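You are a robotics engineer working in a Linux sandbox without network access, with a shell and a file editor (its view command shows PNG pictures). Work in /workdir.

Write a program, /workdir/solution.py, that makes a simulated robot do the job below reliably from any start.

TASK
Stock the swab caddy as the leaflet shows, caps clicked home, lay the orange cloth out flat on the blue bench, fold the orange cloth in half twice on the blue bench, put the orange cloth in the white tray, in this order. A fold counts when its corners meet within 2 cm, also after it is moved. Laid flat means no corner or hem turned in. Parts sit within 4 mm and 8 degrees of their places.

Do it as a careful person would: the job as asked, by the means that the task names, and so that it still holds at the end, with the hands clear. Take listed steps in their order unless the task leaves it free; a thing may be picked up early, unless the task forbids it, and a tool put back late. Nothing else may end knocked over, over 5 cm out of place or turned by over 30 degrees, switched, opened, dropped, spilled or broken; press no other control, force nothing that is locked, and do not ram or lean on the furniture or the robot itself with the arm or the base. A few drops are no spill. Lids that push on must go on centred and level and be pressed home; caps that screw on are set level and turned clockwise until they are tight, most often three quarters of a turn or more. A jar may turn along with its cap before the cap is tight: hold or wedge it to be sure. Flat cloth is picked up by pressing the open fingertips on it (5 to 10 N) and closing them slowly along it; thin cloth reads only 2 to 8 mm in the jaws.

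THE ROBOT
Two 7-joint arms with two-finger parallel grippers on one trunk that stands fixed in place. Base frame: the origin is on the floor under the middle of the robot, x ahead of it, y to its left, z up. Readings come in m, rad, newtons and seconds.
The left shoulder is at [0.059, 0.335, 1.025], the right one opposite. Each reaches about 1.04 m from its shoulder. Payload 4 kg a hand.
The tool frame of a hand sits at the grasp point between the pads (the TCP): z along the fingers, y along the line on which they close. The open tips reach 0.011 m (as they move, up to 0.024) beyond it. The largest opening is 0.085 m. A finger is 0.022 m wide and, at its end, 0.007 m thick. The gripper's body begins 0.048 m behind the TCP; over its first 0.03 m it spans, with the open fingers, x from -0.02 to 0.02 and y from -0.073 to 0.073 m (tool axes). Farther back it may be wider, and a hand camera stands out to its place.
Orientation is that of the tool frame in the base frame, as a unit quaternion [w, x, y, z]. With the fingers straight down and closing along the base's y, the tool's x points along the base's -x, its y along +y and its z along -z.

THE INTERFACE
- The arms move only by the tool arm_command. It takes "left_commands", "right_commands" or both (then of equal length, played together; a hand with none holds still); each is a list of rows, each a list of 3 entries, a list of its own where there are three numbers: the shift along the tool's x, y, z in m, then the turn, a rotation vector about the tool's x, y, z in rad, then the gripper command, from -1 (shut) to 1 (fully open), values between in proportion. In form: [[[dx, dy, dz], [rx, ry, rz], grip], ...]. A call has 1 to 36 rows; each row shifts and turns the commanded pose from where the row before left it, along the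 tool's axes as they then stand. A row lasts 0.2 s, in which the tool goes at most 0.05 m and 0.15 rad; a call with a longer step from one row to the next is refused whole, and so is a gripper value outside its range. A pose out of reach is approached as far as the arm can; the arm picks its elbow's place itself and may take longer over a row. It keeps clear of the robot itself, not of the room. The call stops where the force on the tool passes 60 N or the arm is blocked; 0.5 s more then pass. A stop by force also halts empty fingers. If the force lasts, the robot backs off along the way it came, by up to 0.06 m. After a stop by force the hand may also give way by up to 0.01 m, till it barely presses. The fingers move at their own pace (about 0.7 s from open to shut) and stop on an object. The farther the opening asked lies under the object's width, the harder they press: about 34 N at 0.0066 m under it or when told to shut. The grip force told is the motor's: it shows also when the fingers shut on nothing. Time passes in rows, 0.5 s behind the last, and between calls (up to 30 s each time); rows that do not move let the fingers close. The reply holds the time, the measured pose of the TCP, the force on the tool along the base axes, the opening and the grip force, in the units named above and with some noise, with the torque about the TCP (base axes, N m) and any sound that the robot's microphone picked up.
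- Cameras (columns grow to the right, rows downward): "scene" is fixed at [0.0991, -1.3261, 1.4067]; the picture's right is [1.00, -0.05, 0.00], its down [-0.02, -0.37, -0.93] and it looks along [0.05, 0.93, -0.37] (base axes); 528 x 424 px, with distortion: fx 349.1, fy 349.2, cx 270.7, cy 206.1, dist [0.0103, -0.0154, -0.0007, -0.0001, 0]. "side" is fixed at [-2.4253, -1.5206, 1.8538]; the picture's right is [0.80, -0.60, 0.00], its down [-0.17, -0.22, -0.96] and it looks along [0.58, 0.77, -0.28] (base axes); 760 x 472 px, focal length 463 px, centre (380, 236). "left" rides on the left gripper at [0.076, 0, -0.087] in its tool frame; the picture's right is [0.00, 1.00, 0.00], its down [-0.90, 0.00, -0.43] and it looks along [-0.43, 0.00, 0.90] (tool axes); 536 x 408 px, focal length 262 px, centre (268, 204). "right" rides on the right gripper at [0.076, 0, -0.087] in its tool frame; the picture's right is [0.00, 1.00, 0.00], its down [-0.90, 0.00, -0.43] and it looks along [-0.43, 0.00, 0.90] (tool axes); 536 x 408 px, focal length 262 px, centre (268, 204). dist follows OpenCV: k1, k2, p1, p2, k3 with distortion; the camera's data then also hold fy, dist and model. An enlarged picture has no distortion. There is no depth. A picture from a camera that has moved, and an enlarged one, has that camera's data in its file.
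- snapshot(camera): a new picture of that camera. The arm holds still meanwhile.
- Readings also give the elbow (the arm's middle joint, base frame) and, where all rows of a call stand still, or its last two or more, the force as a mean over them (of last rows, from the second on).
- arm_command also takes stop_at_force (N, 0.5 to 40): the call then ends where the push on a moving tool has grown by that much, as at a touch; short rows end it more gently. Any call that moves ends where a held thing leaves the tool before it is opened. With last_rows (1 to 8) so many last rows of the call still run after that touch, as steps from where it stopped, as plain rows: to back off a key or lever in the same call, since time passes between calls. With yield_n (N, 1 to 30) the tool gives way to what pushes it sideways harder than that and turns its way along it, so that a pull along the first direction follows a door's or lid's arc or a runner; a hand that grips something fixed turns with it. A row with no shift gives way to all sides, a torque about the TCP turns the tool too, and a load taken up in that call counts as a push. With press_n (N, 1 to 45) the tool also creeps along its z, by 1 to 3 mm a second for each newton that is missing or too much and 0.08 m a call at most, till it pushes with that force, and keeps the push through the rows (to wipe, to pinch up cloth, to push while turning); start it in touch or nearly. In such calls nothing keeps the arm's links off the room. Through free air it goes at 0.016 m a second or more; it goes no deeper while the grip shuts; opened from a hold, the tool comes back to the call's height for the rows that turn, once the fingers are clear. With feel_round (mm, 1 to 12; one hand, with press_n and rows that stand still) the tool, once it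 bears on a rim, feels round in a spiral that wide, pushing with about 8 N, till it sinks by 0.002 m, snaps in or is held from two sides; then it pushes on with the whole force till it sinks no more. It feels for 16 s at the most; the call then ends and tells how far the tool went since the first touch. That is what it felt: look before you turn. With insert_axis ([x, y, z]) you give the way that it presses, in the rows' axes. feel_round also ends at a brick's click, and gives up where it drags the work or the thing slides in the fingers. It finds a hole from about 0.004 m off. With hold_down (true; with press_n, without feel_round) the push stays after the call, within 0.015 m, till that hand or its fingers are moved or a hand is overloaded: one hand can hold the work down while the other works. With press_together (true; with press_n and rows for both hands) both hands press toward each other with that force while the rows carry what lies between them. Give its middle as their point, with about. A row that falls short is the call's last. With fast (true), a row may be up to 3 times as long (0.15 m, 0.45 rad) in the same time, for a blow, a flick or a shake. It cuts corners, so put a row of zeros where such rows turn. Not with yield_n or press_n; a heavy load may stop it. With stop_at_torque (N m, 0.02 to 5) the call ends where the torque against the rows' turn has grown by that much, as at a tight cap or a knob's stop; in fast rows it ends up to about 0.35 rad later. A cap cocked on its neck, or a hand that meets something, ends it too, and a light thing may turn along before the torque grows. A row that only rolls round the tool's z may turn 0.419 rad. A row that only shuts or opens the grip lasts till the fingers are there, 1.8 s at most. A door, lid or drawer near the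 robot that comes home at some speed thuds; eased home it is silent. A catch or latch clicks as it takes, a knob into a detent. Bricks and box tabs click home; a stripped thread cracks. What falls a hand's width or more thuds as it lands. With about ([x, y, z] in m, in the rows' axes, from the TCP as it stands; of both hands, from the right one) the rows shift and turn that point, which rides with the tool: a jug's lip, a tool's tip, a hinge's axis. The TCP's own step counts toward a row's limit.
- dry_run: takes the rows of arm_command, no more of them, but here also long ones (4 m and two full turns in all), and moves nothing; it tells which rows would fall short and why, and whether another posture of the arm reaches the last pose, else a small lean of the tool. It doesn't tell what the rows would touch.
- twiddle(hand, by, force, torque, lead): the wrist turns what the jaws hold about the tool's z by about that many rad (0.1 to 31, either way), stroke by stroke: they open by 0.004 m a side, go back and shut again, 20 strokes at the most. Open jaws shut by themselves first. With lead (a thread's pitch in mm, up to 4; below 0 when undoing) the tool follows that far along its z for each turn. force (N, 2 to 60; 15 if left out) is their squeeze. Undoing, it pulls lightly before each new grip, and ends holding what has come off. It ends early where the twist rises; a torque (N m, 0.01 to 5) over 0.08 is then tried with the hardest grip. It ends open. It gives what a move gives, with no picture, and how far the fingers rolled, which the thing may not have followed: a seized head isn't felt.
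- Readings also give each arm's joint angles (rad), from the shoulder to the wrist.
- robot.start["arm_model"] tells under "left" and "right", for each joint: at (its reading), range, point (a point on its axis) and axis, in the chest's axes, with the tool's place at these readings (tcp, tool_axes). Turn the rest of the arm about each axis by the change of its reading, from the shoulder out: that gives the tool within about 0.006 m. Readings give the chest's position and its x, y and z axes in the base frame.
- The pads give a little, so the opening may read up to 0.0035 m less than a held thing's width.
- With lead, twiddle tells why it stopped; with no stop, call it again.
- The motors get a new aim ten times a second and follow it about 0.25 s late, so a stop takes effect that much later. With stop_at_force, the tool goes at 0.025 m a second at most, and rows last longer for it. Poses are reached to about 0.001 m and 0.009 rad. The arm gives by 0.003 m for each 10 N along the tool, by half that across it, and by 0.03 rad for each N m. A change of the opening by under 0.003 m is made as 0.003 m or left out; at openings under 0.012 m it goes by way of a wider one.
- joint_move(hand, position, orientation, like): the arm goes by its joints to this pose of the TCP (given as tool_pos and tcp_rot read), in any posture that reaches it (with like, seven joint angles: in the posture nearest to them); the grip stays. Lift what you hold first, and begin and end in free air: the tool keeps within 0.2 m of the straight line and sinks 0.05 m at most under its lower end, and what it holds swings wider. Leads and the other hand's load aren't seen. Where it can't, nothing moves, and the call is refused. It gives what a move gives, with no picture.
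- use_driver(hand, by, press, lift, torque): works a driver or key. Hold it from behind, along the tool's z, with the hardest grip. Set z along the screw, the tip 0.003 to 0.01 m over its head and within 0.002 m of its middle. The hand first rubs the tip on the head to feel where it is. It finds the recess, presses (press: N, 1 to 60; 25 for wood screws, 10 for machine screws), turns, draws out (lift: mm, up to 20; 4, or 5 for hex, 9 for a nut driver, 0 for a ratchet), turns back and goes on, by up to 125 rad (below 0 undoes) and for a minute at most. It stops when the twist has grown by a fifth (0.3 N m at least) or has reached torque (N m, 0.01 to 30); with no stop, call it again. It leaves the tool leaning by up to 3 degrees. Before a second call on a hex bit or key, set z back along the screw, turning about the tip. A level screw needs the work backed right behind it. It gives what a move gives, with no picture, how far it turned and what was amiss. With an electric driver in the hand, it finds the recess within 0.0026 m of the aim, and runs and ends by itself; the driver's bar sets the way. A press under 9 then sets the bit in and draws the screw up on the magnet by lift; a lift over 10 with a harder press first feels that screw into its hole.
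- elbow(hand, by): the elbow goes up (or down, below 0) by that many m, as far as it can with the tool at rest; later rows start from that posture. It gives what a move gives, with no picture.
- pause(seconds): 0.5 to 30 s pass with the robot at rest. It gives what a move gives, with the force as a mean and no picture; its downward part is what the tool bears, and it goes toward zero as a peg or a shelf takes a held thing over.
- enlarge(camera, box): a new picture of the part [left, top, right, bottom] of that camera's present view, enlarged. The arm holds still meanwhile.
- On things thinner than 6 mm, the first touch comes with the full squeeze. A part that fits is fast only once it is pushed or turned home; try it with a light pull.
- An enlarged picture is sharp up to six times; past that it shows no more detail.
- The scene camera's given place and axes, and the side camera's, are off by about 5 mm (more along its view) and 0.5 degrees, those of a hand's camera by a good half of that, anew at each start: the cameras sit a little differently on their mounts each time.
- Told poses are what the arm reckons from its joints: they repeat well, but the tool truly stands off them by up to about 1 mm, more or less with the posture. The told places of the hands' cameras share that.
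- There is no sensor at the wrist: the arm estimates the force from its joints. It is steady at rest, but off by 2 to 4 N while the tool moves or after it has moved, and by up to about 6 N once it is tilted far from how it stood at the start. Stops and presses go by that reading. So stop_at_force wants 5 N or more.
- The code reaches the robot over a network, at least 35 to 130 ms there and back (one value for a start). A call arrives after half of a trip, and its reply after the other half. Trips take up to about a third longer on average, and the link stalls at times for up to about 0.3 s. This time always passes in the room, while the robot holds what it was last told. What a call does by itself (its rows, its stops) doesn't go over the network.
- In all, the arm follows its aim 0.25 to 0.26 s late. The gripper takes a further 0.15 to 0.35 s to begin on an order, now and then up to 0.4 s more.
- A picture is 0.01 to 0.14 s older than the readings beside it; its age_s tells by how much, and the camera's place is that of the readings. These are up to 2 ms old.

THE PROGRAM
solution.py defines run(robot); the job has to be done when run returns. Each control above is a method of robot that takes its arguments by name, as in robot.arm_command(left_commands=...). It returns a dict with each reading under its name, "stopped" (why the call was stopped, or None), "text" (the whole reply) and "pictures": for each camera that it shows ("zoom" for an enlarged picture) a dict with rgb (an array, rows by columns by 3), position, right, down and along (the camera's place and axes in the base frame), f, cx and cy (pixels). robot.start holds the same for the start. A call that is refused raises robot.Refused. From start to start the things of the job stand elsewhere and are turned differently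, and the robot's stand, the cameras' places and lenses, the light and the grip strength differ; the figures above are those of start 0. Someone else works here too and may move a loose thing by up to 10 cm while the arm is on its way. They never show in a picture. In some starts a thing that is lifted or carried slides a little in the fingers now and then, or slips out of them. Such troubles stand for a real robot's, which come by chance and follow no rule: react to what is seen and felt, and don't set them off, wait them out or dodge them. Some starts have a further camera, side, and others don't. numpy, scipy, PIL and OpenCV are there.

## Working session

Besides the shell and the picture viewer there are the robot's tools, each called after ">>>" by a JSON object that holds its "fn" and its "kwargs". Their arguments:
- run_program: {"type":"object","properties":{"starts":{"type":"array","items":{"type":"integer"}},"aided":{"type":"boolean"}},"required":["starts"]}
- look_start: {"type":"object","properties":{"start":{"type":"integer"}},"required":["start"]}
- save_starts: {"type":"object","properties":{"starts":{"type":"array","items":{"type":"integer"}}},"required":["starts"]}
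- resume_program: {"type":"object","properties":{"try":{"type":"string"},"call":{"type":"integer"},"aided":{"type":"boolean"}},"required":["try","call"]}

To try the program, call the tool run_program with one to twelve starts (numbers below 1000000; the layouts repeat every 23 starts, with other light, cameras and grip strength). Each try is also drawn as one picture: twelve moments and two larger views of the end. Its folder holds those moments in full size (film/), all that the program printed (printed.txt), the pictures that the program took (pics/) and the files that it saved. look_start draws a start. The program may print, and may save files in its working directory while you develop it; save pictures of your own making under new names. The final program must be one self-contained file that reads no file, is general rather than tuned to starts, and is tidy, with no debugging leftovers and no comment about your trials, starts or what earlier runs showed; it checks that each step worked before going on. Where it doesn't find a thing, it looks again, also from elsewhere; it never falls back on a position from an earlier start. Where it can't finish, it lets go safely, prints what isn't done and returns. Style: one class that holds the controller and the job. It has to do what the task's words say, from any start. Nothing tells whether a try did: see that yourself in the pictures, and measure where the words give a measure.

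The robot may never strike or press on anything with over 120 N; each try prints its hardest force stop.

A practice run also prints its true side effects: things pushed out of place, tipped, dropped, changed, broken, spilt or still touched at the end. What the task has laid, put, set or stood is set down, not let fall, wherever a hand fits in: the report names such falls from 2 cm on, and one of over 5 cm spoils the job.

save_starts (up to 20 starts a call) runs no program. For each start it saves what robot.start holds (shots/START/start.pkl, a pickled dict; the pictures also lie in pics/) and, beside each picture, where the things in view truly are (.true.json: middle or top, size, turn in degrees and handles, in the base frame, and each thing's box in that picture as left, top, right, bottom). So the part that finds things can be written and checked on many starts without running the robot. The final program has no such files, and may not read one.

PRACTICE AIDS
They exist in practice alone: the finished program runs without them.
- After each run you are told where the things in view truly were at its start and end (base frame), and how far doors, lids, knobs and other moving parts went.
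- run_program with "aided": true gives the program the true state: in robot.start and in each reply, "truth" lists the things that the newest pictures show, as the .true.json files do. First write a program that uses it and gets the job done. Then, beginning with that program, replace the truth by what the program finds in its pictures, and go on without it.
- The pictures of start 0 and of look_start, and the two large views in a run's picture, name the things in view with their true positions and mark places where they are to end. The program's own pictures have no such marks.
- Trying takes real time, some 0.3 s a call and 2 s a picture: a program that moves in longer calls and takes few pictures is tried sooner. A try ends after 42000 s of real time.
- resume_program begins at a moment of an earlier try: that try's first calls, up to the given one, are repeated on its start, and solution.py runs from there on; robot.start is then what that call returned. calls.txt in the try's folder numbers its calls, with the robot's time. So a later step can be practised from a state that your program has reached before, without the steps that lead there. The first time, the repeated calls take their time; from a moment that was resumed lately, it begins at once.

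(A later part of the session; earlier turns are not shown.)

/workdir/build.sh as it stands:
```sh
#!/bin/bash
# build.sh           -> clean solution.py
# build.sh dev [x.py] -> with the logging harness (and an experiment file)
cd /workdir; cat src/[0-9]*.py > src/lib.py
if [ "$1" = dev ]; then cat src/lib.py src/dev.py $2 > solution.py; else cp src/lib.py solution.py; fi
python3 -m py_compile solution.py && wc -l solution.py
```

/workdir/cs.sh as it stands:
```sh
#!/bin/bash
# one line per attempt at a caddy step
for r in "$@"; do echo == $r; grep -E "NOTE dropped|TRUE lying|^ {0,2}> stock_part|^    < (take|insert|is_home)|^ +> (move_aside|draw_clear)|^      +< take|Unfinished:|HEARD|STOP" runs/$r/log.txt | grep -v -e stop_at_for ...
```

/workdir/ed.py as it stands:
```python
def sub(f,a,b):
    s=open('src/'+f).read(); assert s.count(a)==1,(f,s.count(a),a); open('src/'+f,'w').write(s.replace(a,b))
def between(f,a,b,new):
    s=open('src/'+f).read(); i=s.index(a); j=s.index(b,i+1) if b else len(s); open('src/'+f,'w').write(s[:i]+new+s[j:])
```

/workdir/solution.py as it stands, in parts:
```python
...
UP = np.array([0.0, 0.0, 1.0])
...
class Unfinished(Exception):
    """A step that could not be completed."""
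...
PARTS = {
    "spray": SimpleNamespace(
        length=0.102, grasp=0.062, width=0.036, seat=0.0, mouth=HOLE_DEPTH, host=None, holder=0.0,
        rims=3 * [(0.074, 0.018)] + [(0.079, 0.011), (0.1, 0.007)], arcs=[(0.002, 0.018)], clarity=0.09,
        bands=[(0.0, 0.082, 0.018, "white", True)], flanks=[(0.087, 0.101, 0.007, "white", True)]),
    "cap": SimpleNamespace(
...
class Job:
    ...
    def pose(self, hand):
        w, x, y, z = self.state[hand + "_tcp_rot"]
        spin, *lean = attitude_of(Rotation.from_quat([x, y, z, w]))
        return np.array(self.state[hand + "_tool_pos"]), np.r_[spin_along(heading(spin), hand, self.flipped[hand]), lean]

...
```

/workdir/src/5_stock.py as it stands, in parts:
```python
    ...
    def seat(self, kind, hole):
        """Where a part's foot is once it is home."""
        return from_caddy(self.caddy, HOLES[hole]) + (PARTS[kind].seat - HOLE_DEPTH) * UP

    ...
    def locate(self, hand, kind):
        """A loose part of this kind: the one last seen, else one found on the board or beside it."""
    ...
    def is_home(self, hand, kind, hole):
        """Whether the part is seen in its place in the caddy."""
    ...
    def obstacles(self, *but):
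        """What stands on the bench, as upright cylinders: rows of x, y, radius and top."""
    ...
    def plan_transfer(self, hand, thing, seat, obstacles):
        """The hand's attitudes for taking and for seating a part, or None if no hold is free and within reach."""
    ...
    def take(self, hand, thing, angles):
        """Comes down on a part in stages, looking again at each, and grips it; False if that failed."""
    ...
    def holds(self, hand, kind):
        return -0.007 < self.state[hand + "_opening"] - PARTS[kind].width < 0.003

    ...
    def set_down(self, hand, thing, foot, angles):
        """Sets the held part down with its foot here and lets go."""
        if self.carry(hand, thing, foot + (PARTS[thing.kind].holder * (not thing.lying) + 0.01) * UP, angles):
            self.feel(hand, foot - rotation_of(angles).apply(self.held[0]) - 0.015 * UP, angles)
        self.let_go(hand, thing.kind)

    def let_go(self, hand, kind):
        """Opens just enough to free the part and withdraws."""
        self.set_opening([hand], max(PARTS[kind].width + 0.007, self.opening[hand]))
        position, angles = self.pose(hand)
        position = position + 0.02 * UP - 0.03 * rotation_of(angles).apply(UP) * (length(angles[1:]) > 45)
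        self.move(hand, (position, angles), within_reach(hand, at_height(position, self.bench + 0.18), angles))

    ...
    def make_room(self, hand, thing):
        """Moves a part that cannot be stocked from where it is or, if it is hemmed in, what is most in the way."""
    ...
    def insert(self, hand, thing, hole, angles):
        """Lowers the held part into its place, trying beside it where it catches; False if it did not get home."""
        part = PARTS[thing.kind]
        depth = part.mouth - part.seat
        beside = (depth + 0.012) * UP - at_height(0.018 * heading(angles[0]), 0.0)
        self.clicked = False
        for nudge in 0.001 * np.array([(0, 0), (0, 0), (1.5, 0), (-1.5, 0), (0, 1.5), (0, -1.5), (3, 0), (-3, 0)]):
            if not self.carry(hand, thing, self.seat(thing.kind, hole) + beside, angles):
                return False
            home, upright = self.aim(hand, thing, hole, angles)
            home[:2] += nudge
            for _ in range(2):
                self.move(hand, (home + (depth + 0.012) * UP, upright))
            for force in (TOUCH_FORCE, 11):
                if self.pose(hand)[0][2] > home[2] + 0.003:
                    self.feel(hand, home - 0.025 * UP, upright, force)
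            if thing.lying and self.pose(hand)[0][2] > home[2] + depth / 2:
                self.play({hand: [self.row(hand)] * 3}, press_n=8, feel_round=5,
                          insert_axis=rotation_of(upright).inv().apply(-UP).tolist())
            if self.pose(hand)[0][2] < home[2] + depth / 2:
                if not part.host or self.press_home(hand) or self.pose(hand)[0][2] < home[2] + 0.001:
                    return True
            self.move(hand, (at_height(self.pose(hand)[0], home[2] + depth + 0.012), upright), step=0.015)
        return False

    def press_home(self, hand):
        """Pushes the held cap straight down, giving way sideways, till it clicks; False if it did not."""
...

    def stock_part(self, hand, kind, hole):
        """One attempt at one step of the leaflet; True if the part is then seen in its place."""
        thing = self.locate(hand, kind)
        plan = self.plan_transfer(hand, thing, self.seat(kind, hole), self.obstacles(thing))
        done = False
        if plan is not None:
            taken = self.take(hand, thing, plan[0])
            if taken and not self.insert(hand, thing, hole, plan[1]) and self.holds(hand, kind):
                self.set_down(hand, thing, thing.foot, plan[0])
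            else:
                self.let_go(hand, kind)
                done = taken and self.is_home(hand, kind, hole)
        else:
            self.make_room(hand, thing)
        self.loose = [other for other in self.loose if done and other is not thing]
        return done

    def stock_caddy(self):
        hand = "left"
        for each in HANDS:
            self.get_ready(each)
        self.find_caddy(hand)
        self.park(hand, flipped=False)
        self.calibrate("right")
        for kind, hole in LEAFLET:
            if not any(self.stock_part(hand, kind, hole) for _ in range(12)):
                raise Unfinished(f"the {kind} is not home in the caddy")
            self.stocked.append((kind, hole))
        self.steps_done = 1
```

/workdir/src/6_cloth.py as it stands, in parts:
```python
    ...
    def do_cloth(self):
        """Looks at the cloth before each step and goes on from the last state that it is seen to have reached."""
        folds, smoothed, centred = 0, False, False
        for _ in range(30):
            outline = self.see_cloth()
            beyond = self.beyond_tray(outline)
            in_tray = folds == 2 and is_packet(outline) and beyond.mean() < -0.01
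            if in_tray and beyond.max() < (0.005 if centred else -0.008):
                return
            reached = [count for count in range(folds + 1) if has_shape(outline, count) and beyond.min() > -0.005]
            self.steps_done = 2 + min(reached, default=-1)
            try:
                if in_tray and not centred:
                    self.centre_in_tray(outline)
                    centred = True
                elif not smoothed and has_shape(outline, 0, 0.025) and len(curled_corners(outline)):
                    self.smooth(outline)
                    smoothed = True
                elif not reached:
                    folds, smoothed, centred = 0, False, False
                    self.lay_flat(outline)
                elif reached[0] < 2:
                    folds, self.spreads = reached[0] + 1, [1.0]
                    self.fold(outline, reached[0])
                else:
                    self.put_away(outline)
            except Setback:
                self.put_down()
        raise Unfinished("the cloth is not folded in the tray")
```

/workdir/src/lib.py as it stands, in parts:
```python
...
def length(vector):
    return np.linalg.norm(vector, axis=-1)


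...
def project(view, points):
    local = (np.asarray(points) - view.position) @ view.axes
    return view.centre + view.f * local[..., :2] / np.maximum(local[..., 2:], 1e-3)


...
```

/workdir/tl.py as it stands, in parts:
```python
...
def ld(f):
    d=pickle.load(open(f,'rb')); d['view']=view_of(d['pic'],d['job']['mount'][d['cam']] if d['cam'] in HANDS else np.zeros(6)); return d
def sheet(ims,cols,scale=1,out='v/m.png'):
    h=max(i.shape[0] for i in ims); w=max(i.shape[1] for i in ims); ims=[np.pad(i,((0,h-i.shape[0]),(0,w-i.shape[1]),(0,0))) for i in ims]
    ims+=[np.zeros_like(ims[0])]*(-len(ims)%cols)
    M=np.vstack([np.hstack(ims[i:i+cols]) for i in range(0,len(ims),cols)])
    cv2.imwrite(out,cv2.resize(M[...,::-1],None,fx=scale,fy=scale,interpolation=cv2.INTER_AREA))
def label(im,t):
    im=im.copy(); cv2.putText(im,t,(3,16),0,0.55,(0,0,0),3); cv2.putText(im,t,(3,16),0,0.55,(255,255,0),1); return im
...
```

```bash
cd /workdir && ./cs.sh 072_start9 072_start0 072_start11; grep -n "stock_part" runs/072_start9/log.txt | head -50
```

```text
== 072_start9

tube: take T | insert T | is_home T |
tube: take T | insert T | is_home T |
swab: take T |#106 HEARD thud | NOTE dropped swab | insert F | is_home F |
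swab: test swab (0.607, 0.269, 0.757) -145 90 | draw_clear swab 0.629 0.238 T |
swab: test swab (0.607, 0.267, 0.757) -145 90 | take T |#161 STOP stopped in row 3 (left hand): the arm was blocked (hand on s |#173 STOP stopped in row 3 (left hand): the arm was blocked (hand on s |#185 STOP stopped in row 3 (left hand): the arm was blocked (hand on s |#204 STOP stopped in row 3 (left hand): the arm was blocked; the comma |#216 STOP stopped in row 3 (left hand): the arm was blocked; the comma |#228 STOP stopped in row 3 (left hand): the arm was blocked; the comma |#239 STOP stopped in row 3 (left hand): the arm was blocked; the comma | insert F |
swab: test swab (0.606, 0.266, 0.757) -147 90 | draw_clear swab 0.628 0.235 T |
swab: test swab (0.606, 0.266, 0.757) -148 90 | move_aside swab 0.628 0.235 T | take T |
swab: test swab (0.66, 0.091, 0.749) -90 90 | take T |#322 STOP stopped in row 3 (left hand): the arm was blocked (hand on s |#334 STOP stopped in row 3 (left hand): the arm was blocked (hand on s |#346 STOP stopped in row 3 (left hand): the arm was blocked (hand on s | insert T | is_home T |
swab: take T |#376 HEARD snap | insert T | is_home T |
spray: take T | insert T | is_home T |
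cap: take T |#428 HEARD snap | insert T | is_home T |
torch: take T | insert T | is_home T |
vial: take T | NOTE dropped vial | insert F | is_home F |
vial: test strip vial (0.625, 0.353, 0.759) 0 88 | draw_clear vial 0.627 0.328 T |
vial: test strip vial (0.626, 0.346, 0.759) 1 88 | draw_clear vial 0.627 0.321 T |
vial: test strip vial (0.627, 0.341, 0.759) 3 88 | draw_clear vial 0.630 0.315 T |
vial: test strip vial (0.627, 0.341, 0.759) 4 88 | draw_clear vial 0.630 0.316 T |
vial: test strip vial (0.629, 0.331, 0.759) 4 88 | take T | insert T | is_home T |
brush: move_aside brush 0.639 0.194 T | take T |
brush: take T | insert T | is_home T |
== 072_start0

tube: take T | insert T | is_home T |
tube: take T | insert T | is_home T |
swab: take T |#106 HEARD thud | NOTE dropped swab | insert F | is_home F |
swab: test swab (0.666, 0.31, 0.757) -158 90 | move_aside swab 0.680 0.272 T | take T |
swab: test swab (0.669, 0.06, 0.749) 180 90 | take T |#166 HEARD snap | insert T | is_home T |
swab: take T |#196 HEARD snap | insert T | is_home T |
spray: take T | insert T | is_home T |
cap: take T |#239 HEARD thud | NOTE dropped cap | insert F | is_home F |
cap: spray cap (0.622, 0.362, 0.761) -17 90 | draw_clear cap 0.626 0.375 T |
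cap: spray cap (0.624, 0.361, 0.762) -18 90 | take T | insert F |
cap: spray cap (0.624, 0.364, 0.761) -18 90 | take T | insert F |
cap: spray cap (0.624, 0.366, 0.761) -21 90 | take T | insert F |
cap: spray cap (0.625, 0.368, 0.761) -23 90 | take T | insert F |
cap: spray cap (0.626, 0.37, 0.761) -23 90 | draw_clear cap 0.633 0.382 T |
cap: spray cap (0.625, 0.369, 0.762) -25 90 | draw_clear cap 0.630 0.382 T |
cap: spray cap (0.637, 0.397, 0.762) -75 180 | take T | insert F |
cap: spray cap (0.637, 0.396, 0.762) -75 180 | take T | insert F |
cap: spray cap (0.639, 0.397, 0.762) -77 180 | take T |#862 STOP stopped in row 7 (left hand): the held thing the tool; the c | insert F | is_home F |
cap: spray cap (0.639, 0.396, 0.762) -79 180 | take T | insert F |<run_path>.Unfinished: the cap is not home in the caddy |
== 072_start11

tube: take T | NOTE dropped tube | insert F | is_home F |
tube: take T | insert T | is_home T |
tube:<run_path>.Unfinished: the tube was not found |
44:  > stock_part left tube left tube
128:  < stock_part True
129:  > stock_part left tube right tube
182:  < stock_part True
183:  > stock_part left swab left tube
226:  < stock_part False
227:  > stock_part left swab left tube
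278:  < stock_part False
279:  > stock_part left swab left tube
480:  < stock_part False
481:  > stock_part left swab left tube
532:  < stock_part False
533:  > stock_part left swab left tube
603:  < stock_part False
604:  > stock_part left swab left tube
723:  < stock_part True
724:  > stock_part left swab right tube
785:  < stock_part True
786:  > stock_part left spray spray
833:  < stock_part True
834:  > stock_part left cap spray
894:  < stock_part True
895:  > stock_part left torch torch
999:  < stock_part True
1000:  > stock_part left vial vial
1043:  < stock_part False
1044:  > stock_part left vial vial
1085:  < stock_part False
1086:  > stock_part left vial vial
1127:  < stock_part False
1128:  > stock_part left vial vial
1169:  < stock_part False
1170:  > stock_part left vial vial
1211:  < stock_part False
1212:  > stock_part left vial vial
1276:  < stock_part True
1277:  > stock_part left brush brush
1317:  < stock_part False
1318:  > stock_part left brush brush
1379:  < stock_part True
```

```bash
cd /workdir && sed -n 604,785p runs/072_start9/log.txt | cut -c1-260
```

```text
  > stock_part left swab left tube
    > locate left swab
      > survey left 0
        #291 t452.6 l [0.6033, 0.2914, 1.0566] F[-0.2, -0.4, -0.3] op 0.0851  
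        #293 pic 0293_survey
        #294 t455.0 l [0.606, 0.1717, 1.0307] F[-0.7, 1.6, -0.6] op 0.0851  
        #296 pic 0296_survey
        #297 t458.8 l [0.607, 0.4102, 1.0298] F[-1.5, 0.1, 1.7] op 0.0851  
        #299 pic 0299_survey
        > track_caddy <view> left
          = fit_caddy () ([ 0.8123  0.2911  0.7831 -0.069 ], [-0.0028 -0.001  -0.0021  0.0065  0.0018  0.0099], 0.9032)
        < track_caddy True
        = find_part (spray, False) {kind=spray foot=[0.6866 0.3772 0.7491] axis=[0. 0. 1.] lying=False score=0.8182}
        = find_part (spray, True) {kind=spray foot=[0.6892 0.3521 0.7671] axis=[0.0708 0.9975 0.    ] lying=True score=0.4795}
        = find_part (cap, False) {kind=cap foot=[0.6869 0.3145 0.7491] axis=[0. 0. 1.] lying=False score=0.863}
        = find_part (cap, True) {kind=cap foot=[0.6839 0.296  0.7626] axis=[0.1891 0.982  0.    ] lying=True score=0.7206}
        = find_part (brush, False) {kind=brush foot=[0.6461 0.1932 0.7491] axis=[0. 0. 1.] lying=False score=0.2725}
        = find_part (brush, True) {kind=brush foot=[0.6396 0.1917 0.7556] axis=[ 1.     -0.0059  0.    ] lying=True score=0.9366}
        = find_part (swab, False) {kind=swab foot=[0.6056 0.2052 0.7491] axis=[0. 0. 1.] lying=False score=0.9672}
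        = find_part (swab, True) {kind=swab foot=[0.6996 0.094  0.7501] axis=[-1.      0.0025  0.    ] lying=True score=0.8927}
        = find_part (swab, False) {kind=swab foot=[0.6368 0.1507 0.7411] axis=[0. 0. 1.] lying=False score=0.2266}
        = find_part (swab, True) {kind=swab foot=[0.6996 0.094  0.7501] axis=[-1.      0.0025  0.    ] lying=True score=0.8927}
        = find_part (vial, False) {kind=vial foot=[0.7356 0.3317 0.7491] axis=[0. 0. 1.] lying=False score=0.8285}
        = find_part (vial, True) {kind=vial foot=[0.7222 0.3007 0.7606] axis=[0.382  0.9242 0.    ] lying=True score=0.2698}
        = find_part (torch, False) {kind=torch foot=[0.6861 0.2522 0.7491] axis=[0. 0. 1.] lying=False score=0.6839}
        = find_part (torch, True) {kind=torch foot=[0.7244 0.3189 0.7626] axis=[ 0.9028 -0.4301  0.    ] lying=True score=0.3746}
      < survey None
      TRUE lying die brush (0.689, 0.189, 0.754) -90 90
      TRUE lying test swab (0.66, 0.091, 0.749) -90 90
      NOTE found brush [0.6901 0.1914 0.7556] 0 0.9366
      NOTE found swab [0.6616 0.0941 0.7501] 180 0.8927
      > inspect left {kind=swab foot=[0.6996 0.094  0.7501] axis=[-1.      0.0025  0.    ] lying=True score=0.8927}
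        #300 t464.1 l [0.6052, 0.0943, 0.9079] F[-1.0, -0.5, -0.3] op 0.0851  
        > sight left {kind=swab foot=[0.6996 0.094  0.7501] axis=[-1.      0.0025  0.    ] lying=True score=0.8927} 180
          #302 pic 0302_sight
          = find_part (swab, True) {kind=swab foot=[0.7016 0.0931 0.7501] axis=[-1.      0.0018  0.    ] lying=True score=0.9412}
        < sight True
      < inspect True
    < locate {kind=swab foot=[0.7016 0.0931 0.7501] axis=[-1.      0.0018  0.    ] lying=True score=0.8927}
    > plan_transfer left {kind=swab foot=[0.7016 0.0931 0.7501] axis=[-1.      0.0018  0.    ] lying=True score=0.8927} [0.8263 0.3071 0.7741] <(28, 4)>
    < plan_transfer ([-180.1054   10.       -0.0184], [-0.069  79.9999 -0.0964])
    > take left {kind=swab foot=[0.7016 0.0931 0.7501] axis=[-1.      0.0018  0.    ] lying=True score=0.8927} [-180.1054   10.       -0.0184]
      #303 t470.8 l [0.6315, 0.0935, 0.9013] F[-1.3, 0.5, -0.3] op 0.0303  
      #304 t472.3 l [0.6298, 0.0925, 0.9013] F[0.2, -0.3, 0.4] op 0.0303  
      #305 t477.1 l [0.6306, 0.0927, 0.7988] F[-0.3, 1.1, 1.1] op 0.0303 stop_at_force=6  
      > sight left {kind=swab foot=[0.7016 0.0931 0.7501] axis=[-1.      0.0018  0.    ] lying=True score=0.8927}
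        #307 pic 0307_sight
        = find_part (swab, True) {kind=swab foot=[0.6996 0.0916 0.7501] axis=[-1.     -0.0057  0.    ] lying=True score=0.9844}
      < sight True
      #308 t479.0 l [0.6286, 0.0909, 0.799] F[-0.8, 0.1, -0.3] op 0.0303  
      #309 t480.9 l [0.6281, 0.091, 0.7679] F[-0.4, 0.6, 0.4] op 0.0303 stop_at_force=6  
      #310 t482.2 l [0.6286, 0.0907, 0.7676] F[-0.6, 0.1, -0.2] op 0.0170  
    < take True
    > insert left {kind=swab foot=[0.6996 0.0916 0.7501] axis=[-1.     -0.0057  0.    ] lying=True score=0.8927} left tube [-0.069  79.9999 -0.0964]
      > carry left {kind=swab foot=[0.6996 0.0916 0.7501] axis=[-1.     -0.0057  0.    ] lying=True score=0.8927} [0.8083 0.3071 0.8421] [-0.069  79.9999 -0.0964]
        #311 t490.1 l [0.7795, 0.2955, 0.9128] F[-1.0, -0.8, -0.1] op 0.0170  
        #312 t491.2 l [0.7895, 0.3091, 0.9129] F[0.6, 0.1, -1.2] op 0.0170  
      < carry True
      > aim left {kind=swab foot=[0.6996 0.0916 0.7501] axis=[-1.     -0.0057  0.    ] lying=True score=0.8927} left tube [-0.069  79.9999 -0.0964]
      < aim ([0.8088 0.3075 0.8451], [-0.3262 79.5582 -0.0188])
      #313 t492.1 l [0.809, 0.3076, 0.9138] F[-1.0, -0.5, -1.2] op 0.0170  
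      #314 t492.9 l [0.8088, 0.3063, 0.9125] F[-2.1, 0.4, -0.7] op 0.0170  
      #315 t496.5 l [0.8097, 0.3081, 0.8511] F[0.3, -0.4, 1.5] op 0.0170 stop_at_force=6 STOP stopped in row 16 (left hand): the force on the tool changed by as muc 
      #316 t497.9 l [0.8094, 0.3076, 0.8509] F[0.3, 0.0, 0.8] op 0.0170 stop_at_force=11 STOP stopped in row 4 (left hand): the force on the tool changed by as much 
      > press_home left
        #317 t499.1 l [0.8106, 0.3076, 0.8508] F[-0.3, 0.0, 8.0] op 0.0170  
        #318 t500.2 l [0.8106, 0.3072, 0.8505] F[-2.5, 0.4, 14.3] op 0.0170  
        #319 t501.3 l [0.811, 0.3073, 0.8498] F[-4.3, 0.7, 22.1] op 0.0170  
        #320 t502.5 l [0.8105, 0.3075, 0.8493] F[-1.9, -0.4, 28.6] op 0.0170  
        #321 t503.6 l [0.8112, 0.3076, 0.8487] F[-1.6, -0.4, 32.4] op 0.0170  
        #322 t505.3 l [0.8132, 0.3084, 0.8472] F[-2.3, -1.9, 2.8] op 0.0170 STOP stopped in row 3 (left hand): the arm was blocked (hand on something o 
      < press_home False
      #323 t506.8 l [0.8128, 0.3082, 0.9116] F[-0.8, -0.1, -2.3] op 0.0170  
      > carry left {kind=swab foot=[0.6996 0.0916 0.7501] axis=[-1.     -0.0057  0.    ] lying=True score=0.8927} [0.8083 0.3071 0.8421] [-0.069  79.9999 -0.0964]
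        #324 t508.2 l [0.7906, 0.3086, 0.913] F[-0.1, -0.3, -0.6] op 0.0170  
      < carry True
      > aim left {kind=swab foot=[0.6996 0.0916 0.7501] axis=[-1.     -0.0057  0.    ] lying=True score=0.8927} left tube [-0.069  79.9999 -0.0964]
      < aim ([0.8088 0.3075 0.8451], [-0.3262 79.5582 -0.0188])
      #325 t508.9 l [0.8083, 0.3074, 0.9124] F[-0.9, -0.3, -1.7] op 0.0170  
      #326 t509.7 l [0.8083, 0.3068, 0.9137] F[-0.2, -1.7, -0.5] op 0.0170  
      #327 t513.5 l [0.8102, 0.3074, 0.8496] F[0.8, -0.3, 0.1] op 0.0170 stop_at_force=6 STOP stopped in row 16 (left hand): the force on the tool changed by as muc 
      #328 t514.9 l [0.8109, 0.3073, 0.8492] F[-0.1, -0.5, 1.9] op 0.0170 stop_at_force=11 STOP stopped in row 4 (left hand): the force on the tool changed by as much 
      > press_home left
        #329 t516.0 l [0.8116, 0.3065, 0.8486] F[1.1, -0.8, 8.0] op 0.0170  
        #330 t517.1 l [0.8136, 0.3065, 0.848] F[1.7, -0.9, 13.6] op 0.0170  
        #331 t518.4 l [0.8156, 0.3062, 0.847] F[0.4, 0.4, 18.1] op 0.0170  
        #332 t519.5 l [0.8162, 0.3061, 0.8472] F[-1.7, 0.8, 26.7] op 0.0170  
        #333 t520.7 l [0.8163, 0.3063, 0.8471] F[-3.5, -0.1, 36.1] op 0.0170  
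        #334 t522.3 l [0.8166, 0.3063, 0.8477] F[-5.4, -1.1, 4.6] op 0.0170 STOP stopped in row 3 (left hand): the arm was blocked (hand on something o 
      < press_home False
      #335 t523.8 l [0.8172, 0.3069, 0.911] F[0.1, -0.1, -2.0] op 0.0170  
      > carry left {kind=swab foot=[0.6996 0.0916 0.7501] axis=[-1.     -0.0057  0.    ] lying=True score=0.8927} [0.8083 0.3071 0.8421] [-0.069  79.9999 -0.0964]
        #336 t525.4 l [0.7904, 0.3073, 0.9134] F[-0.1, -0.1, 0.3] op 0.0170  
      < carry True
      > aim left {kind=swab foot=[0.6996 0.0916 0.7501] axis=[-1.     -0.0057  0.    ] lying=True score=0.8927} left tube [-0.069  79.9999 -0.0964]
      < aim ([0.8088 0.3075 0.8451], [-0.3262 79.5582 -0.0188])
      #337 t526.1 l [0.8108, 0.3079, 0.9127] F[-0.8, -0.5, -0.6] op 0.0170  
      #338 t526.9 l [0.81, 0.3073, 0.913] F[-0.5, -0.5, -0.7] op 0.0170  
      #339 t530.6 l [0.811, 0.3086, 0.8495] F[1.1, -0.6, 1.0] op 0.0170 stop_at_force=6 STOP stopped in row 16 (left hand): the force on the tool changed by as muc 
      #340 t532.1 l [0.8134, 0.3062, 0.8483] F[-0.2, -1.2, 1.4] op 0.0170 stop_at_force=11 STOP stopped in row 4 (left hand): the force on the tool changed by as much 
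      > press_home left
        #341 t533.2 l [0.815, 0.3059, 0.8475] F[-0.2, -0.8, 7.6] op 0.0170  
        #342 t534.4 l [0.8158, 0.3061, 0.8471] F[-1.4, 0.4, 13.8] op 0.0170  
        #343 t535.5 l [0.8156, 0.306, 0.8469] F[-2.8, 0.9, 20.9] op 0.0170  
        #344 t536.7 l [0.8161, 0.3059, 0.8462] F[-3.8, 1.0, 27.8] op 0.0170  
        #345 t537.8 l [0.8161, 0.3061, 0.8457] F[-3.1, 0.8, 32.7] op 0.0170  
        #346 t539.5 l [0.8166, 0.3061, 0.8438] F[-4.2, -0.6, 2.5] op 0.0170 STOP stopped in row 3 (left hand): the arm was blocked (hand on something o 
      < press_home False
    < insert True
    > let_go left swab
      #347 t541.0 l [0.8162, 0.3064, 0.8434] F[-1.3, 0.8, -1.0] op 0.0248  
      #348 t542.2 l [0.7872, 0.306, 0.919] F[-0.9, -0.7, -1.5] op 0.0248  
    < let_go None
    > is_home left swab left tube
      #349 t544.9 l [0.7439, 0.3061, 0.929] F[1.0, -0.6, -0.5] op 0.0248  
      #351 pic 0351_is_home
      = find_part (swab, False) {kind=swab foot=[0.8323 0.3081 0.7741] axis=[0. 0. 1.] lying=False score=0.872}
      = find_rim (swab) [0.8301 0.3081 0.7741]
    < is_home True
  < stock_part True
  > stock_part left swab right tube
    > locate left swab
    < locate {kind=swab foot=[0.6056 0.2052 0.7491] axis=[0. 0. 1.] lying=False score=0.9672}
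    > plan_transfer left {kind=swab foot=[0.6056 0.2052 0.7491] axis=[0. 0. 1.] lying=False score=0.9672} [0.8263 0.2611 0.7741] <(28, 4)>
    < plan_transfer ([-0.069  20.     -0.0241], [-0.069  20.     -0.0241])
    > take left {kind=swab foot=[0.6056 0.2052 0.7491] axis=[0. 0. 1.] lying=False score=0.9672} [-0.069  20.     -0.0241]
      #352 t547.8 l [0.6013, 0.2059, 0.9013] F[-0.1, 0.3, -0.3] op 0.0300  
      > sight left {kind=swab foot=[0.6056 0.2052 0.7491] axis=[0. 0. 1.] lying=False score=0.9672}
        #354 pic 0354_sight
        = find_rim (swab) [0.6067 0.204  0.7491]
      < sight True
      #355 t549.6 l [0.6027, 0.2037, 0.9017] F[0.5, 1.7, -0.1] op 0.0300  
      #356 t551.6 l [0.6029, 0.2044, 0.8664] F[-0.5, 0.2, 0.6] op 0.0300 stop_at_force=6  
      > sight left {kind=swab foot=[0.6067 0.204  0.7491] axis=[0. 0. 1.] lying=False score=0.9672}
        #358 pic 0358_sight
        = find_rim (swab) [0.6068 0.2039 0.7491]
      < sight True
      #359 t553.4 l [0.6023, 0.2036, 0.8662] F[-0.3, 1.0, 0.4] op 0.0300  
      #360 t555.6 l [0.6019, 0.2036, 0.8286] F[-0.1, 0.2, 0.7] op 0.0300 stop_at_force=6  
      > sight left {kind=swab foot=[0.6068 0.2039 0.7491] axis=[0. 0. 1.] lying=False score=0.9672}
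        #362 pic 0362_sight
        = find_rim (swab) [0.6068 0.2038 0.7491]
      < sight True
      #363 t557.4 l [0.6029, 0.2045, 0.8295] F[-0.6, -0.5, 1.0] op 0.0300  
      #364 t558.8 l [0.6028, 0.2048, 0.8284] F[-0.7, -0.2, -0.5] op 0.0181  
    < take True
    > insert left {kind=swab foot=[0.6068 0.2038 0.7491] axis=[0. 0. 1.] lying=False score=0.9672} right tube [-0.069  20.     -0.0241]
      > carry left {kind=swab foot=[0.6068 0.2038 0.7491] axis=[0. 0. 1.] lying=False score=0.9672} [0.8083 0.2611 0.8421] [-0.069  20.     -0.0241]
        #365 t562.3 l [0.8038, 0.2631, 0.9212] F[-0.7, -0.1, 0.7] op 0.0181  
      < carry True
      > aim left {kind=swab foot=[0.6068 0.2038 0.7491] axis=[0. 0. 1.] lying=False score=0.9672} right tube [-0.069  20.     -0.0241]
        #367 pic 0367_aim
        > track_caddy <view> left
          = fit_caddy () ([ 0.8121  0.2923  0.7831 -0.1241], [-0.0028 -0.001  -0.0021  0.0065  0.0018  0.0099], 0.7944)
        < track_caddy True
        #369 pic 0369_aim
        = find_rim (swab) [0.8078 0.2647 0.8428]
        = find_held (swab) ([0.8022 0.2647 0.843 ], [0.0741 0.0002 0.9973])
        = find_rim (tube) [0.826  0.2619 0.7551]
      < aim ([0.8217 0.2602 0.853 ], [-0.0261 24.5265 -0.2604])
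      #370 t566.1 l [0.8219, 0.2605, 0.9204] F[-0.6, 0.5, -0.1] op 0.0181  
      #371 t567.6 l [0.822, 0.2589, 0.9218] F[0.5, -0.2, 0.0] op 0.0181  
      #372 t571.5 l [0.8215, 0.2595, 0.8544] F[-0.7, 0.3, 1.2] op 0.0181 stop_at_force=6 STOP stopped in row 17 (left hand): the force on the tool changed by as muc 
      > press_home left
        #373 t572.6 l [0.8219, 0.2602, 0.8539] F[-0.4, 0.2, 6.3] op 0.0181  
        #374 t573.8 l [0.8231, 0.2602, 0.8538] F[-2.4, 1.4, 12.1] op 0.0181  
        #375 t574.9 l [0.8234, 0.2603, 0.8535] F[-3.0, 0.3, 20.0] op 0.0181  
        #376 t576.0 l [0.823, 0.2605, 0.8527] F[-4.7, 0.2, 25.7] op 0.0181  HEARD snap
        #377 t577.4 l [0.8224, 0.2607, 0.8537] F[1.9, -0.1, -1.4] op 0.0181  
      < press_home True
    < insert True
    > let_go left swab
      #378 t578.5 l [0.8211, 0.2602, 0.8537] F[0.4, 0.2, 0.2] op 0.0255  
      #379 t579.7 l [0.8199, 0.2598, 0.9206] F[0.9, 0.2, -2.0] op 0.0255  
    < let_go None
    > is_home left swab right tube
      #380 t581.4 l [0.745, 0.2623, 0.9282] F[-0.7, -0.2, -1.0] op 0.0255  
      #382 pic 0382_is_home
      = find_part (swab, False) {kind=swab foot=[0.827  0.2612 0.7741] axis=[0. 0. 1.] lying=False score=0.8521}
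      = find_rim (swab) [0.8254 0.2618 0.7741]
    < is_home True
  < stock_part True
```

```bash
cd /workdir && cat sh.py tl.py ed.py; sed -n 1,60p t8.py; grep -n -E "stock_part|pic " runs/072_start0/log.txt | sed -n 60,120p
```

```text
import sys; from tl import *
run=sys.argv[1]; cols=int(sys.argv[2]); sc=float(sys.argv[3]); fs=sorted(glob.glob(f'runs/{run}*/*.pkl'))
if len(sys.argv)>4: fs=[f for f in fs if int(sys.argv[4])<=int(f.split('/')[-1][:4])<=int(sys.argv[5])]
if len(sys.argv)>6: fs=[f for f in fs if any(k in f.split('/')[-1] for k in sys.argv[6].split(','))]
ims=[]
for f in fs:
    d=ld(f); v=d['view']; im=v.rgb
    if 'see_cloth' in f or 'sight_corner' in f or 'see_beside' in f:
        o=outline_of(v,hide_caddy(v,orange_mask(v.rgb)),0.742)
        if o is not None: im=draw_corners(v,o,find_corners(o),truth=d['truth'])
    ims.append(label(im[:260] if 'see_cloth' in f or 'see_beside' in f else im,f.split('_start')[1][:-4]))
sheet(ims,cols,sc)
import sys,pickle,glob,time; sys.path.insert(0,'src')
from lib import *
np.set_printoptions(precision=3,suppress=True,linewidth=190)
def ld(f):
    d=pickle.load(open(f,'rb')); d['view']=view_of(d['pic'],d['job']['mount'][d['cam']] if d['cam'] in HANDS else np.zeros(6)); return d
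def sheet(ims,cols,scale=1,out='v/m.png'):
    h=max(i.shape[0] for i in ims); w=max(i.shape[1] for i in ims); ims=[np.pad(i,((0,h-i.shape[0]),(0,w-i.shape[1]),(0,0))) for i in ims]
    ims+=[np.zeros_like(ims[0])]*(-len(ims)%cols)
    M=np.vstack([np.hstack(ims[i:i+cols]) for i in range(0,len(ims),cols)])
    cv2.imwrite(out,cv2.resize(M[...,::-1],None,fx=scale,fy=scale,interpolation=cv2.INTER_AREA))
def label(im,t):
    im=im.copy(); cv2.putText(im,t,(3,16),0,0.55,(0,0,0),3); cv2.putText(im,t,(3,16),0,0.55,(255,255,0),1); return im
def hide_caddy(v,m,caddy=np.array([.81,.29,.782,0])):
    pts=np.concatenate([from_caddy(caddy,grid([-.045,.045],[-.105,.105]))+dz*UP for dz in (0.005,-0.036)]); m=np.uint8(m)
    cv2.fillConvexPoly(m,cv2.convexHull(np.int32(project(v,pts))),0); return m
def draw_corners(v,o,cs,z=0.742,truth=None):
    im=v.rgb.copy(); cv2.polylines(im,[np.int32(project(v,at_height(o,z)))],True,(255,0,255),1)
    for c in cs:
        p=np.int32(project(v,at_height(c.tip,z))); cv2.line(im,p,np.int32(project(v,at_height(c.tip+0.02*c.inward,z))),(0,0,255),1)
        cv2.putText(im,'%.0f'%c.angle,p+[-10,-4],0,0.45,(0,0,0),1)
    for t in truth or []:
        for k,q in enumerate(t.get('own_corners',[])):
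            p=np.int32(project(v,q)); cv2.circle(im,p,3,(255,0,0),-1); cv2.putText(im,str(k),p+[4,12],0,0.45,(200,0,0),1)
    return im
def sub(f,a,b):
    s=open('src/'+f).read(); assert s.count(a)==1,(f,s.count(a),a); open('src/'+f,'w').write(s.replace(a,b))
def between(f,a,b,new):
    s=open('src/'+f).read(); i=s.index(a); j=s.index(b,i+1) if b else len(s); open('src/'+f,'w').write(s[:i]+new+s[j:])
from tl import *
import re, lib
class R: start={}
def surveys(d):
    L=open(d+'/log.txt').read()
    return [re.findall(r'pic (\d+_survey)',m) for m in re.findall(r'> survey left(?: 0)?\n(.*?)< survey',L,re.S)]
def replay(d,S):
    Ds=[ld(f'{d}/{g}.pkl') for g in S]; job=Job(R); vars(job).update(Ds[-1]['job']); it=iter([D['view'] for D in Ds])
    job.look=lambda *a:next(it); job.travel=lambda *a:0; job.survey('left'); return job,Ds[-1]['truth']
def sights(d,kind):
    L=open(d+'/log.txt').read()
    for m in re.finditer(r'> sight left \{kind=(%s) foot=\[(.*?)\] axis=\[(.*?)\] lying=True.*\n.*pic (\S+)'%kind,L):
        D=ld(f'{d}/{m[4]}.pkl'); job=Job(R); vars(job).update(D['job']); job.look=lambda *a:D['view']
        th=SimpleNamespace(kind=m[1],foot=np.fromstring(m[2],sep=' '),axis=np.fromstring(m[3],sep=' '),lying=True)
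        out=[]; fp=lib.find_part; lib.find_part=lambda *a:(out.append(fp(*a)),out[-1])[1]; job.sight('left',th); lib.find_part=fp
        yield m[4][:4],out[0]
show=lambda th:(np.round(1000*(th.foot+PARTS[th.kind].length/2*th.axis)[:2]).astype(int).tolist(),th.lying and round(bearing(th.axis)),round(float(th.score),2))
if __name__=='__main__':
  d='runs/069_start0'
  for r in (0.0134,0.0168):
    PARTS['torch'].flanks=[(0.068,0.084,r,'black',False)]; print(r)
    for S in surveys(d)[1:7:2]: print([show(t) for t in replay(d,S)[0].loose if t.kind=='torch'],end=' ')
    print(); print([(n,show(t)) for n,t in list(sights(d,'torch'))[:8]])
463:        #214 pic 0214_aim
467:        #216 pic 0216_aim
481:      #224 pic 0224_is_home
485:  < stock_part True
486:  > stock_part left cap spray
494:        #227 pic 0227_sight
500:        #231 pic 0231_sight
506:        #235 pic 0235_sight
526:      #245 pic 0245_is_home
529:  < stock_part False
530:  > stock_part left cap spray
534:        #248 pic 0248_survey
536:        #251 pic 0251_survey
538:        #254 pic 0254_survey
558:          #257 pic 0257_sight
575:  < stock_part False
576:  > stock_part left cap spray
580:        #266 pic 0266_survey
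582:        #269 pic 0269_survey
584:        #272 pic 0272_survey
604:          #275 pic 0275_sight
616:        #280 pic 0280_sight
725:  < stock_part False
726:  > stock_part left cap spray
730:        #348 pic 0348_survey
732:        #351 pic 0351_survey
734:        #354 pic 0354_survey
754:          #357 pic 0357_sight
766:        #362 pic 0362_sight
875:  < stock_part False
876:  > stock_part left cap spray
880:        #430 pic 0430_survey
882:        #433 pic 0433_survey
884:        #436 pic 0436_survey
904:          #439 pic 0439_sight
916:        #444 pic 0444_sight
1025:  < stock_part False
1026:  > stock_part left cap spray
1030:        #512 pic 0512_survey
1032:        #515 pic 0515_survey
1034:        #518 pic 0518_survey
1054:          #521 pic 0521_sight
1066:        #526 pic 0526_sight
1175:  < stock_part False
1176:  > stock_part left cap spray
1180:        #594 pic 0594_survey
1182:        #597 pic 0597_survey
1184:        #600 pic 0600_survey
1204:          #603 pic 0603_sight
1221:  < stock_part False
1222:  > stock_part left cap spray
1226:        #612 pic 0612_survey
1228:        #615 pic 0615_survey
1230:        #618 pic 0618_survey
1250:          #621 pic 0621_sight
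1267:  < stock_part False
1268:  > stock_part left cap spray
1272:        #630 pic 0630_survey
1274:        #633 pic 0633_survey
1276:        #636 pic 0636_survey
1298:        #639 pic 0639_sight
```

```bash
cd /workdir && cat > t11.py <<'E'
from tl import *
ims=[]
for n in ['0227_sight','0231_sight','0235_sight','0266_survey','0269_survey','0272_survey','0275_sight','0280_sight','0630_survey','0633_survey','0636_survey','0639_sight']:
    d=ld(f'runs/072_start0/{n}.pkl'); v=d['view']
    c=[t for t in d['truth'] if t['name']=='spray cap']
    if not c: continue
    p=project(v,np.array(c[0]['centre'])); r=int(v.f*0.03/length(v.position-c[0]['centre']))
    im=np.pad(v.rgb,((300,300),(300,300),(0,0)))[int(p[1])+300-r:int(p[1])+300+r,int(p[0])+300-r:int(p[0])+300+r]
    ims.append(label(cv2.resize(im,(260,260),interpolation=cv2.INTER_CUBIC),n))
sheet(ims,4)
E
python3 t11.py
```

```text
(no output)
```

View /workdir/v/m.png

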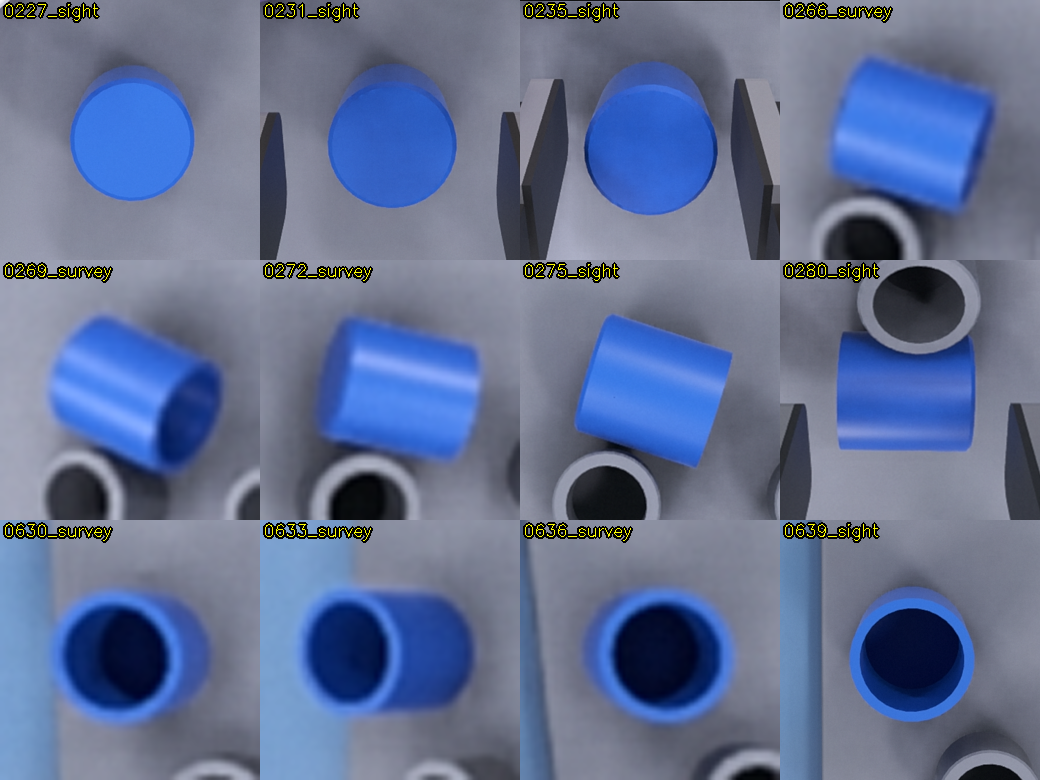

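```bash
cd /workdir && python3 - <<'E'
import glob,re
n=0;bad=[]
for f in sorted(glob.glob('runs/*/log.txt')):
    L=open(f).read()
    for m in re.finditer(r'> insert left \{kind=(swab|cap) (.*?)\n(.*?)< insert (True|False)',L,re.S):
        if m[4]=='True':
            n+=1
            if 'snap' not in m[3]: bad.append((f,m[1],'lying=True' in m[2]))
            elif m[3].count('> press_home')>1: print(f,m[1],m[3].count('> press_home'),'lying=True' in m[2])
print(n,bad)
E
grep -h "HEARD" runs/*/log.txt | sed 's/.*HEARD//' | sort | uniq -c
```

```text
runs/065_start10/log.txt swab 2 False
99 [('runs/022_start12/log.txt', 'swab', False), ('runs/022_start12/log.txt', 'swab', False), ('runs/022_start12/log.txt', 'cap', False), ('runs/022_start8/log.txt', 'swab', False), ('runs/022_start8/log.txt', 'swab', False), ('runs/023_start13/log.txt', 'swab', False), ('runs/023_start13/log.txt', 'swab', False), ('runs/023_start14/log.txt', 'swab', False), ('runs/023_start14/log.txt', 'swab', False), ('runs/023_start14/log.txt', 'cap', False), ('runs/023_start15/log.txt', 'swab', False), ('runs/023_start15/log.txt', 'swab', False), ('runs/023_start15/log.txt', 'cap', False), ('runs/023_start16/log.txt', 'swab', False), ('runs/023_start16/log.txt', 'swab', False), ('runs/023_start18/log.txt', 'swab', False), ('runs/023_start18/log.txt', 'swab', False), ('runs/023_start18/log.txt', 'cap', False), ('runs/023_start19/log.txt', 'swab', False), ('runs/023_start19/log.txt', 'swab', False), ('runs/023_start19/log.txt', 'cap', False), ('runs/023_start20/log.txt', 'swab', False), ('runs/023_start21/log.txt', 'swab', False), ('runs/023_start21/log.txt', 'swab', False), ('runs/023_start21/log.txt', 'cap', False), ('runs/023_start22/log.txt', 'swab', False), ('runs/023_start22/log.txt', 'swab', False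), ('runs/066_start2/log.txt', 'cap', False), ('runs/072_start9/log.txt', 'swab', True)]
     96  snap
     13  thud
```

```bash
cd /workdir && grep -c snap runs/022_start12/log.txt runs/023_start13/log.txt runs/066_start2/log.txt; grep -c snap runs/022_start12/calls.txt runs/022_start12/printed.txt; awk '/> insert left \{kind=cap/,/< stock_part/' runs/066_start2/log.txt | cut -c1-220 | head -80; ls runs/066_start2 | grep -v pkl
```

```text
runs/022_start12/log.txt:3
runs/023_start13/log.txt:3
runs/066_start2/log.txt:2
runs/022_start12/calls.txt:10
runs/022_start12/printed.txt:0
    > insert left {kind=cap foot=[0.6848 0.309  0.7476] axis=[0. 0. 1.] lying=False score=0.8861} spray [-19.2136  18.886   -6.5818]
      > carry left {kind=cap foot=[0.6848 0.309  0.7476] axis=[0. 0. 1.] lying=False score=0.8861} [0.792  0.362  0.8676] [-19.2136  18.886   -6.5818]
        #183 t235.4 l [0.7884, 0.3628, 0.8988] F[-1.5, -1.0, 0.3] op 0.0266  
      < carry True
      > aim left {kind=cap foot=[0.6848 0.309  0.7476] axis=[0. 0. 1.] lying=False score=0.8861} spray [-19.2136  18.886   -6.5818]
        #185 pic 0185_aim
        > track_caddy <view> left
          = fit_caddy () ([0.8102 0.2879 0.7816 0.8254], [ 0.0015  0.0016  0.0005 -0.0019 -0.0002 -0.0002], 0.8065)
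        < track_caddy True
        #187 pic 0187_aim
        = find_rim (cap) [0.7918 0.3614 0.8676]
        = find_held (cap) ([0.7918 0.3614 0.8676], [0. 0. 1.])
        = find_rim (spray) None
      < aim ([0.8057 0.3574 0.863 ], [-19.2045  18.7467  -6.5856])
      #188 t238.5 l [0.8049, 0.3574, 0.8986] F[-0.4, -0.8, 0.5] op 0.0266  
      #189 t239.3 l [0.8065, 0.3575, 0.8989] F[-0.5, -0.3, 0.6] op 0.0266  
      #190 t242.5 l [0.807, 0.3578, 0.8384] F[0.9, -0.7, 1.9] op 0.0266 stop_at_force=6  
      > press_home left
        #191 t243.6 l [0.8067, 0.3575, 0.8318] F[-0.1, -0.6, 2.1] op 0.0266  
        #192 t244.8 l [0.807, 0.3573, 0.8245] F[0.1, -0.4, 0.8] op 0.0266  
        #193 t245.9 l [0.8068, 0.3566, 0.8173] F[0.2, -0.4, 1.6] op 0.0266  
        #194 t247.0 l [0.8067, 0.3566, 0.8103] F[0.1, -1.5, 2.0] op 0.0266  
        #195 t248.2 l [0.808, 0.3569, 0.8067] F[0.6, 0.1, 5.6] op 0.0266  
        #196 t249.3 l [0.8087, 0.3571, 0.8065] F[-4.1, -0.4, 13.1] op 0.0266  
        #197 t250.5 l [0.8086, 0.3571, 0.8064] F[-4.6, 0.4, 20.2] op 0.0266  
        #198 t251.6 l [0.8085, 0.3571, 0.8063] F[-4.5, 0.3, 26.7] op 0.0266  
        #199 t253.0 l [0.8067, 0.3582, 0.8387] F[0.3, -0.4, 0.1] op 0.0266  
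      < press_home False
    < insert True
    > let_go left cap
      #200 t254.1 l [0.8068, 0.3577, 0.8385] F[0.4, -0.7, 0.0] op 0.0337  
      #201 t255.3 l [0.8062, 0.3571, 0.9191] F[0.0, -0.5, 1.1] op 0.0337  
    < let_go None
    > is_home left cap spray
      #202 t257.3 l [0.7278, 0.3573, 0.9386] F[0.7, -0.7, 1.7] op 0.0337  
      #204 pic 0204_is_home
      = find_rim (cap) None
    < is_home False
  < stock_part False
calls.txt
film.png
log.txt
printed.txt
solution.py
```

```bash
cd /workdir && cp -r src old/src_072 && python3 - <<'E'
from ed import *
sub('5_stock.py','''            if self.pose(hand)[0][2] < home[2] + depth / 2:
                if not part.host or self.press_home(hand) or self.pose(hand)[0][2] < home[2] + 0.001:
                    return True
''','''            if self.pose(hand)[0][2] < home[2] + depth / 2 and (not part.host or thing.lying or self.press_home(hand)):
                return True
''')
sub('5_stock.py','''        self.clicked = False
        for nudge''','''        for nudge''')
between('5_stock.py','    def stock_part(','    def stock_caddy(','''    def transfer(self, hand, thing, hole):
        """Takes a part to its place, or back if it does not go in; False if it could not be taken."""
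        plan = self.plan_transfer(hand, thing, self.seat(thing.kind, hole), self.obstacles(thing))
        if plan is None:
            self.make_room(hand, thing)
            return False
        taken = self.take(hand, thing, plan[0])
        self.clicked = False
        if taken and not self.insert(hand, thing, hole, plan[1]) and self.holds(hand, thing.kind):
            self.set_down(hand, thing, thing.foot, plan[0])
        else:
            self.let_go(hand, thing.kind)
        return taken

    def stock_part(self, hand, kind, hole):
        """One attempt at one step of the leaflet; True if the part is then seen in its place and a cap has clicked."""
        thing = self.locate(hand, kind)
        done = self.transfer(hand, thing, hole) and self.is_home(hand, kind, hole)
        for _ in range(3):
            if done and PARTS[kind].host and not self.clicked:
                thing.foot, thing.axis, thing.lying = self.seat(kind, hole) + 0.004 * UP, UP, False
                self.transfer(hand, thing, hole)
                done = self.is_home(hand, kind, hole)
        if done and PARTS[kind].host and not self.clicked:
            raise Unfinished(f"the {kind} did not click home")
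        self.loose = [other for other in self.loose if done and other is not thing]
        return done

''')
sub('6_cloth.py','for _ in range(30):','for _ in range(50):')
E
./build.sh; awk 'length>120{print FILENAME":"FNR": "length}' src/[0-9]*.py; python3 - <<'E'
import re
s=open('/workdir/solution.py').read()
for n in set(re.findall(r'^\s*def (\w+)',s,re.M))|set(re.findall(r'^([A-Z_]+) =',s,re.M))|set(re.findall(r'self\.(\w+) =',s)):
    if len(re.findall(r'\b'+n+r'\b',s))<2: print('unused',n)
E
python3 -m pyflakes solution.py 2>&1 | head
```

```text
1701 solution.py
src/3_cloth.py:65: 122
src/3_cloth.py:76: 121
src/3_cloth.py:78: 122
src/4_robot.py:30: 121
src/5_stock.py:165: 122
src/5_stock.py:252: 121
src/6_cloth.py:154: 124
src/6_cloth.py:162: 128
src/6_cloth.py:213: 123
src/6_cloth.py:253: 123
src/6_cloth.py:278: 123
src/6_cloth.py:295: 122
src/6_cloth.py:319: 125
src/6_cloth.py:366: 121
unused __init__
python3.13: No module named pyflakes
```

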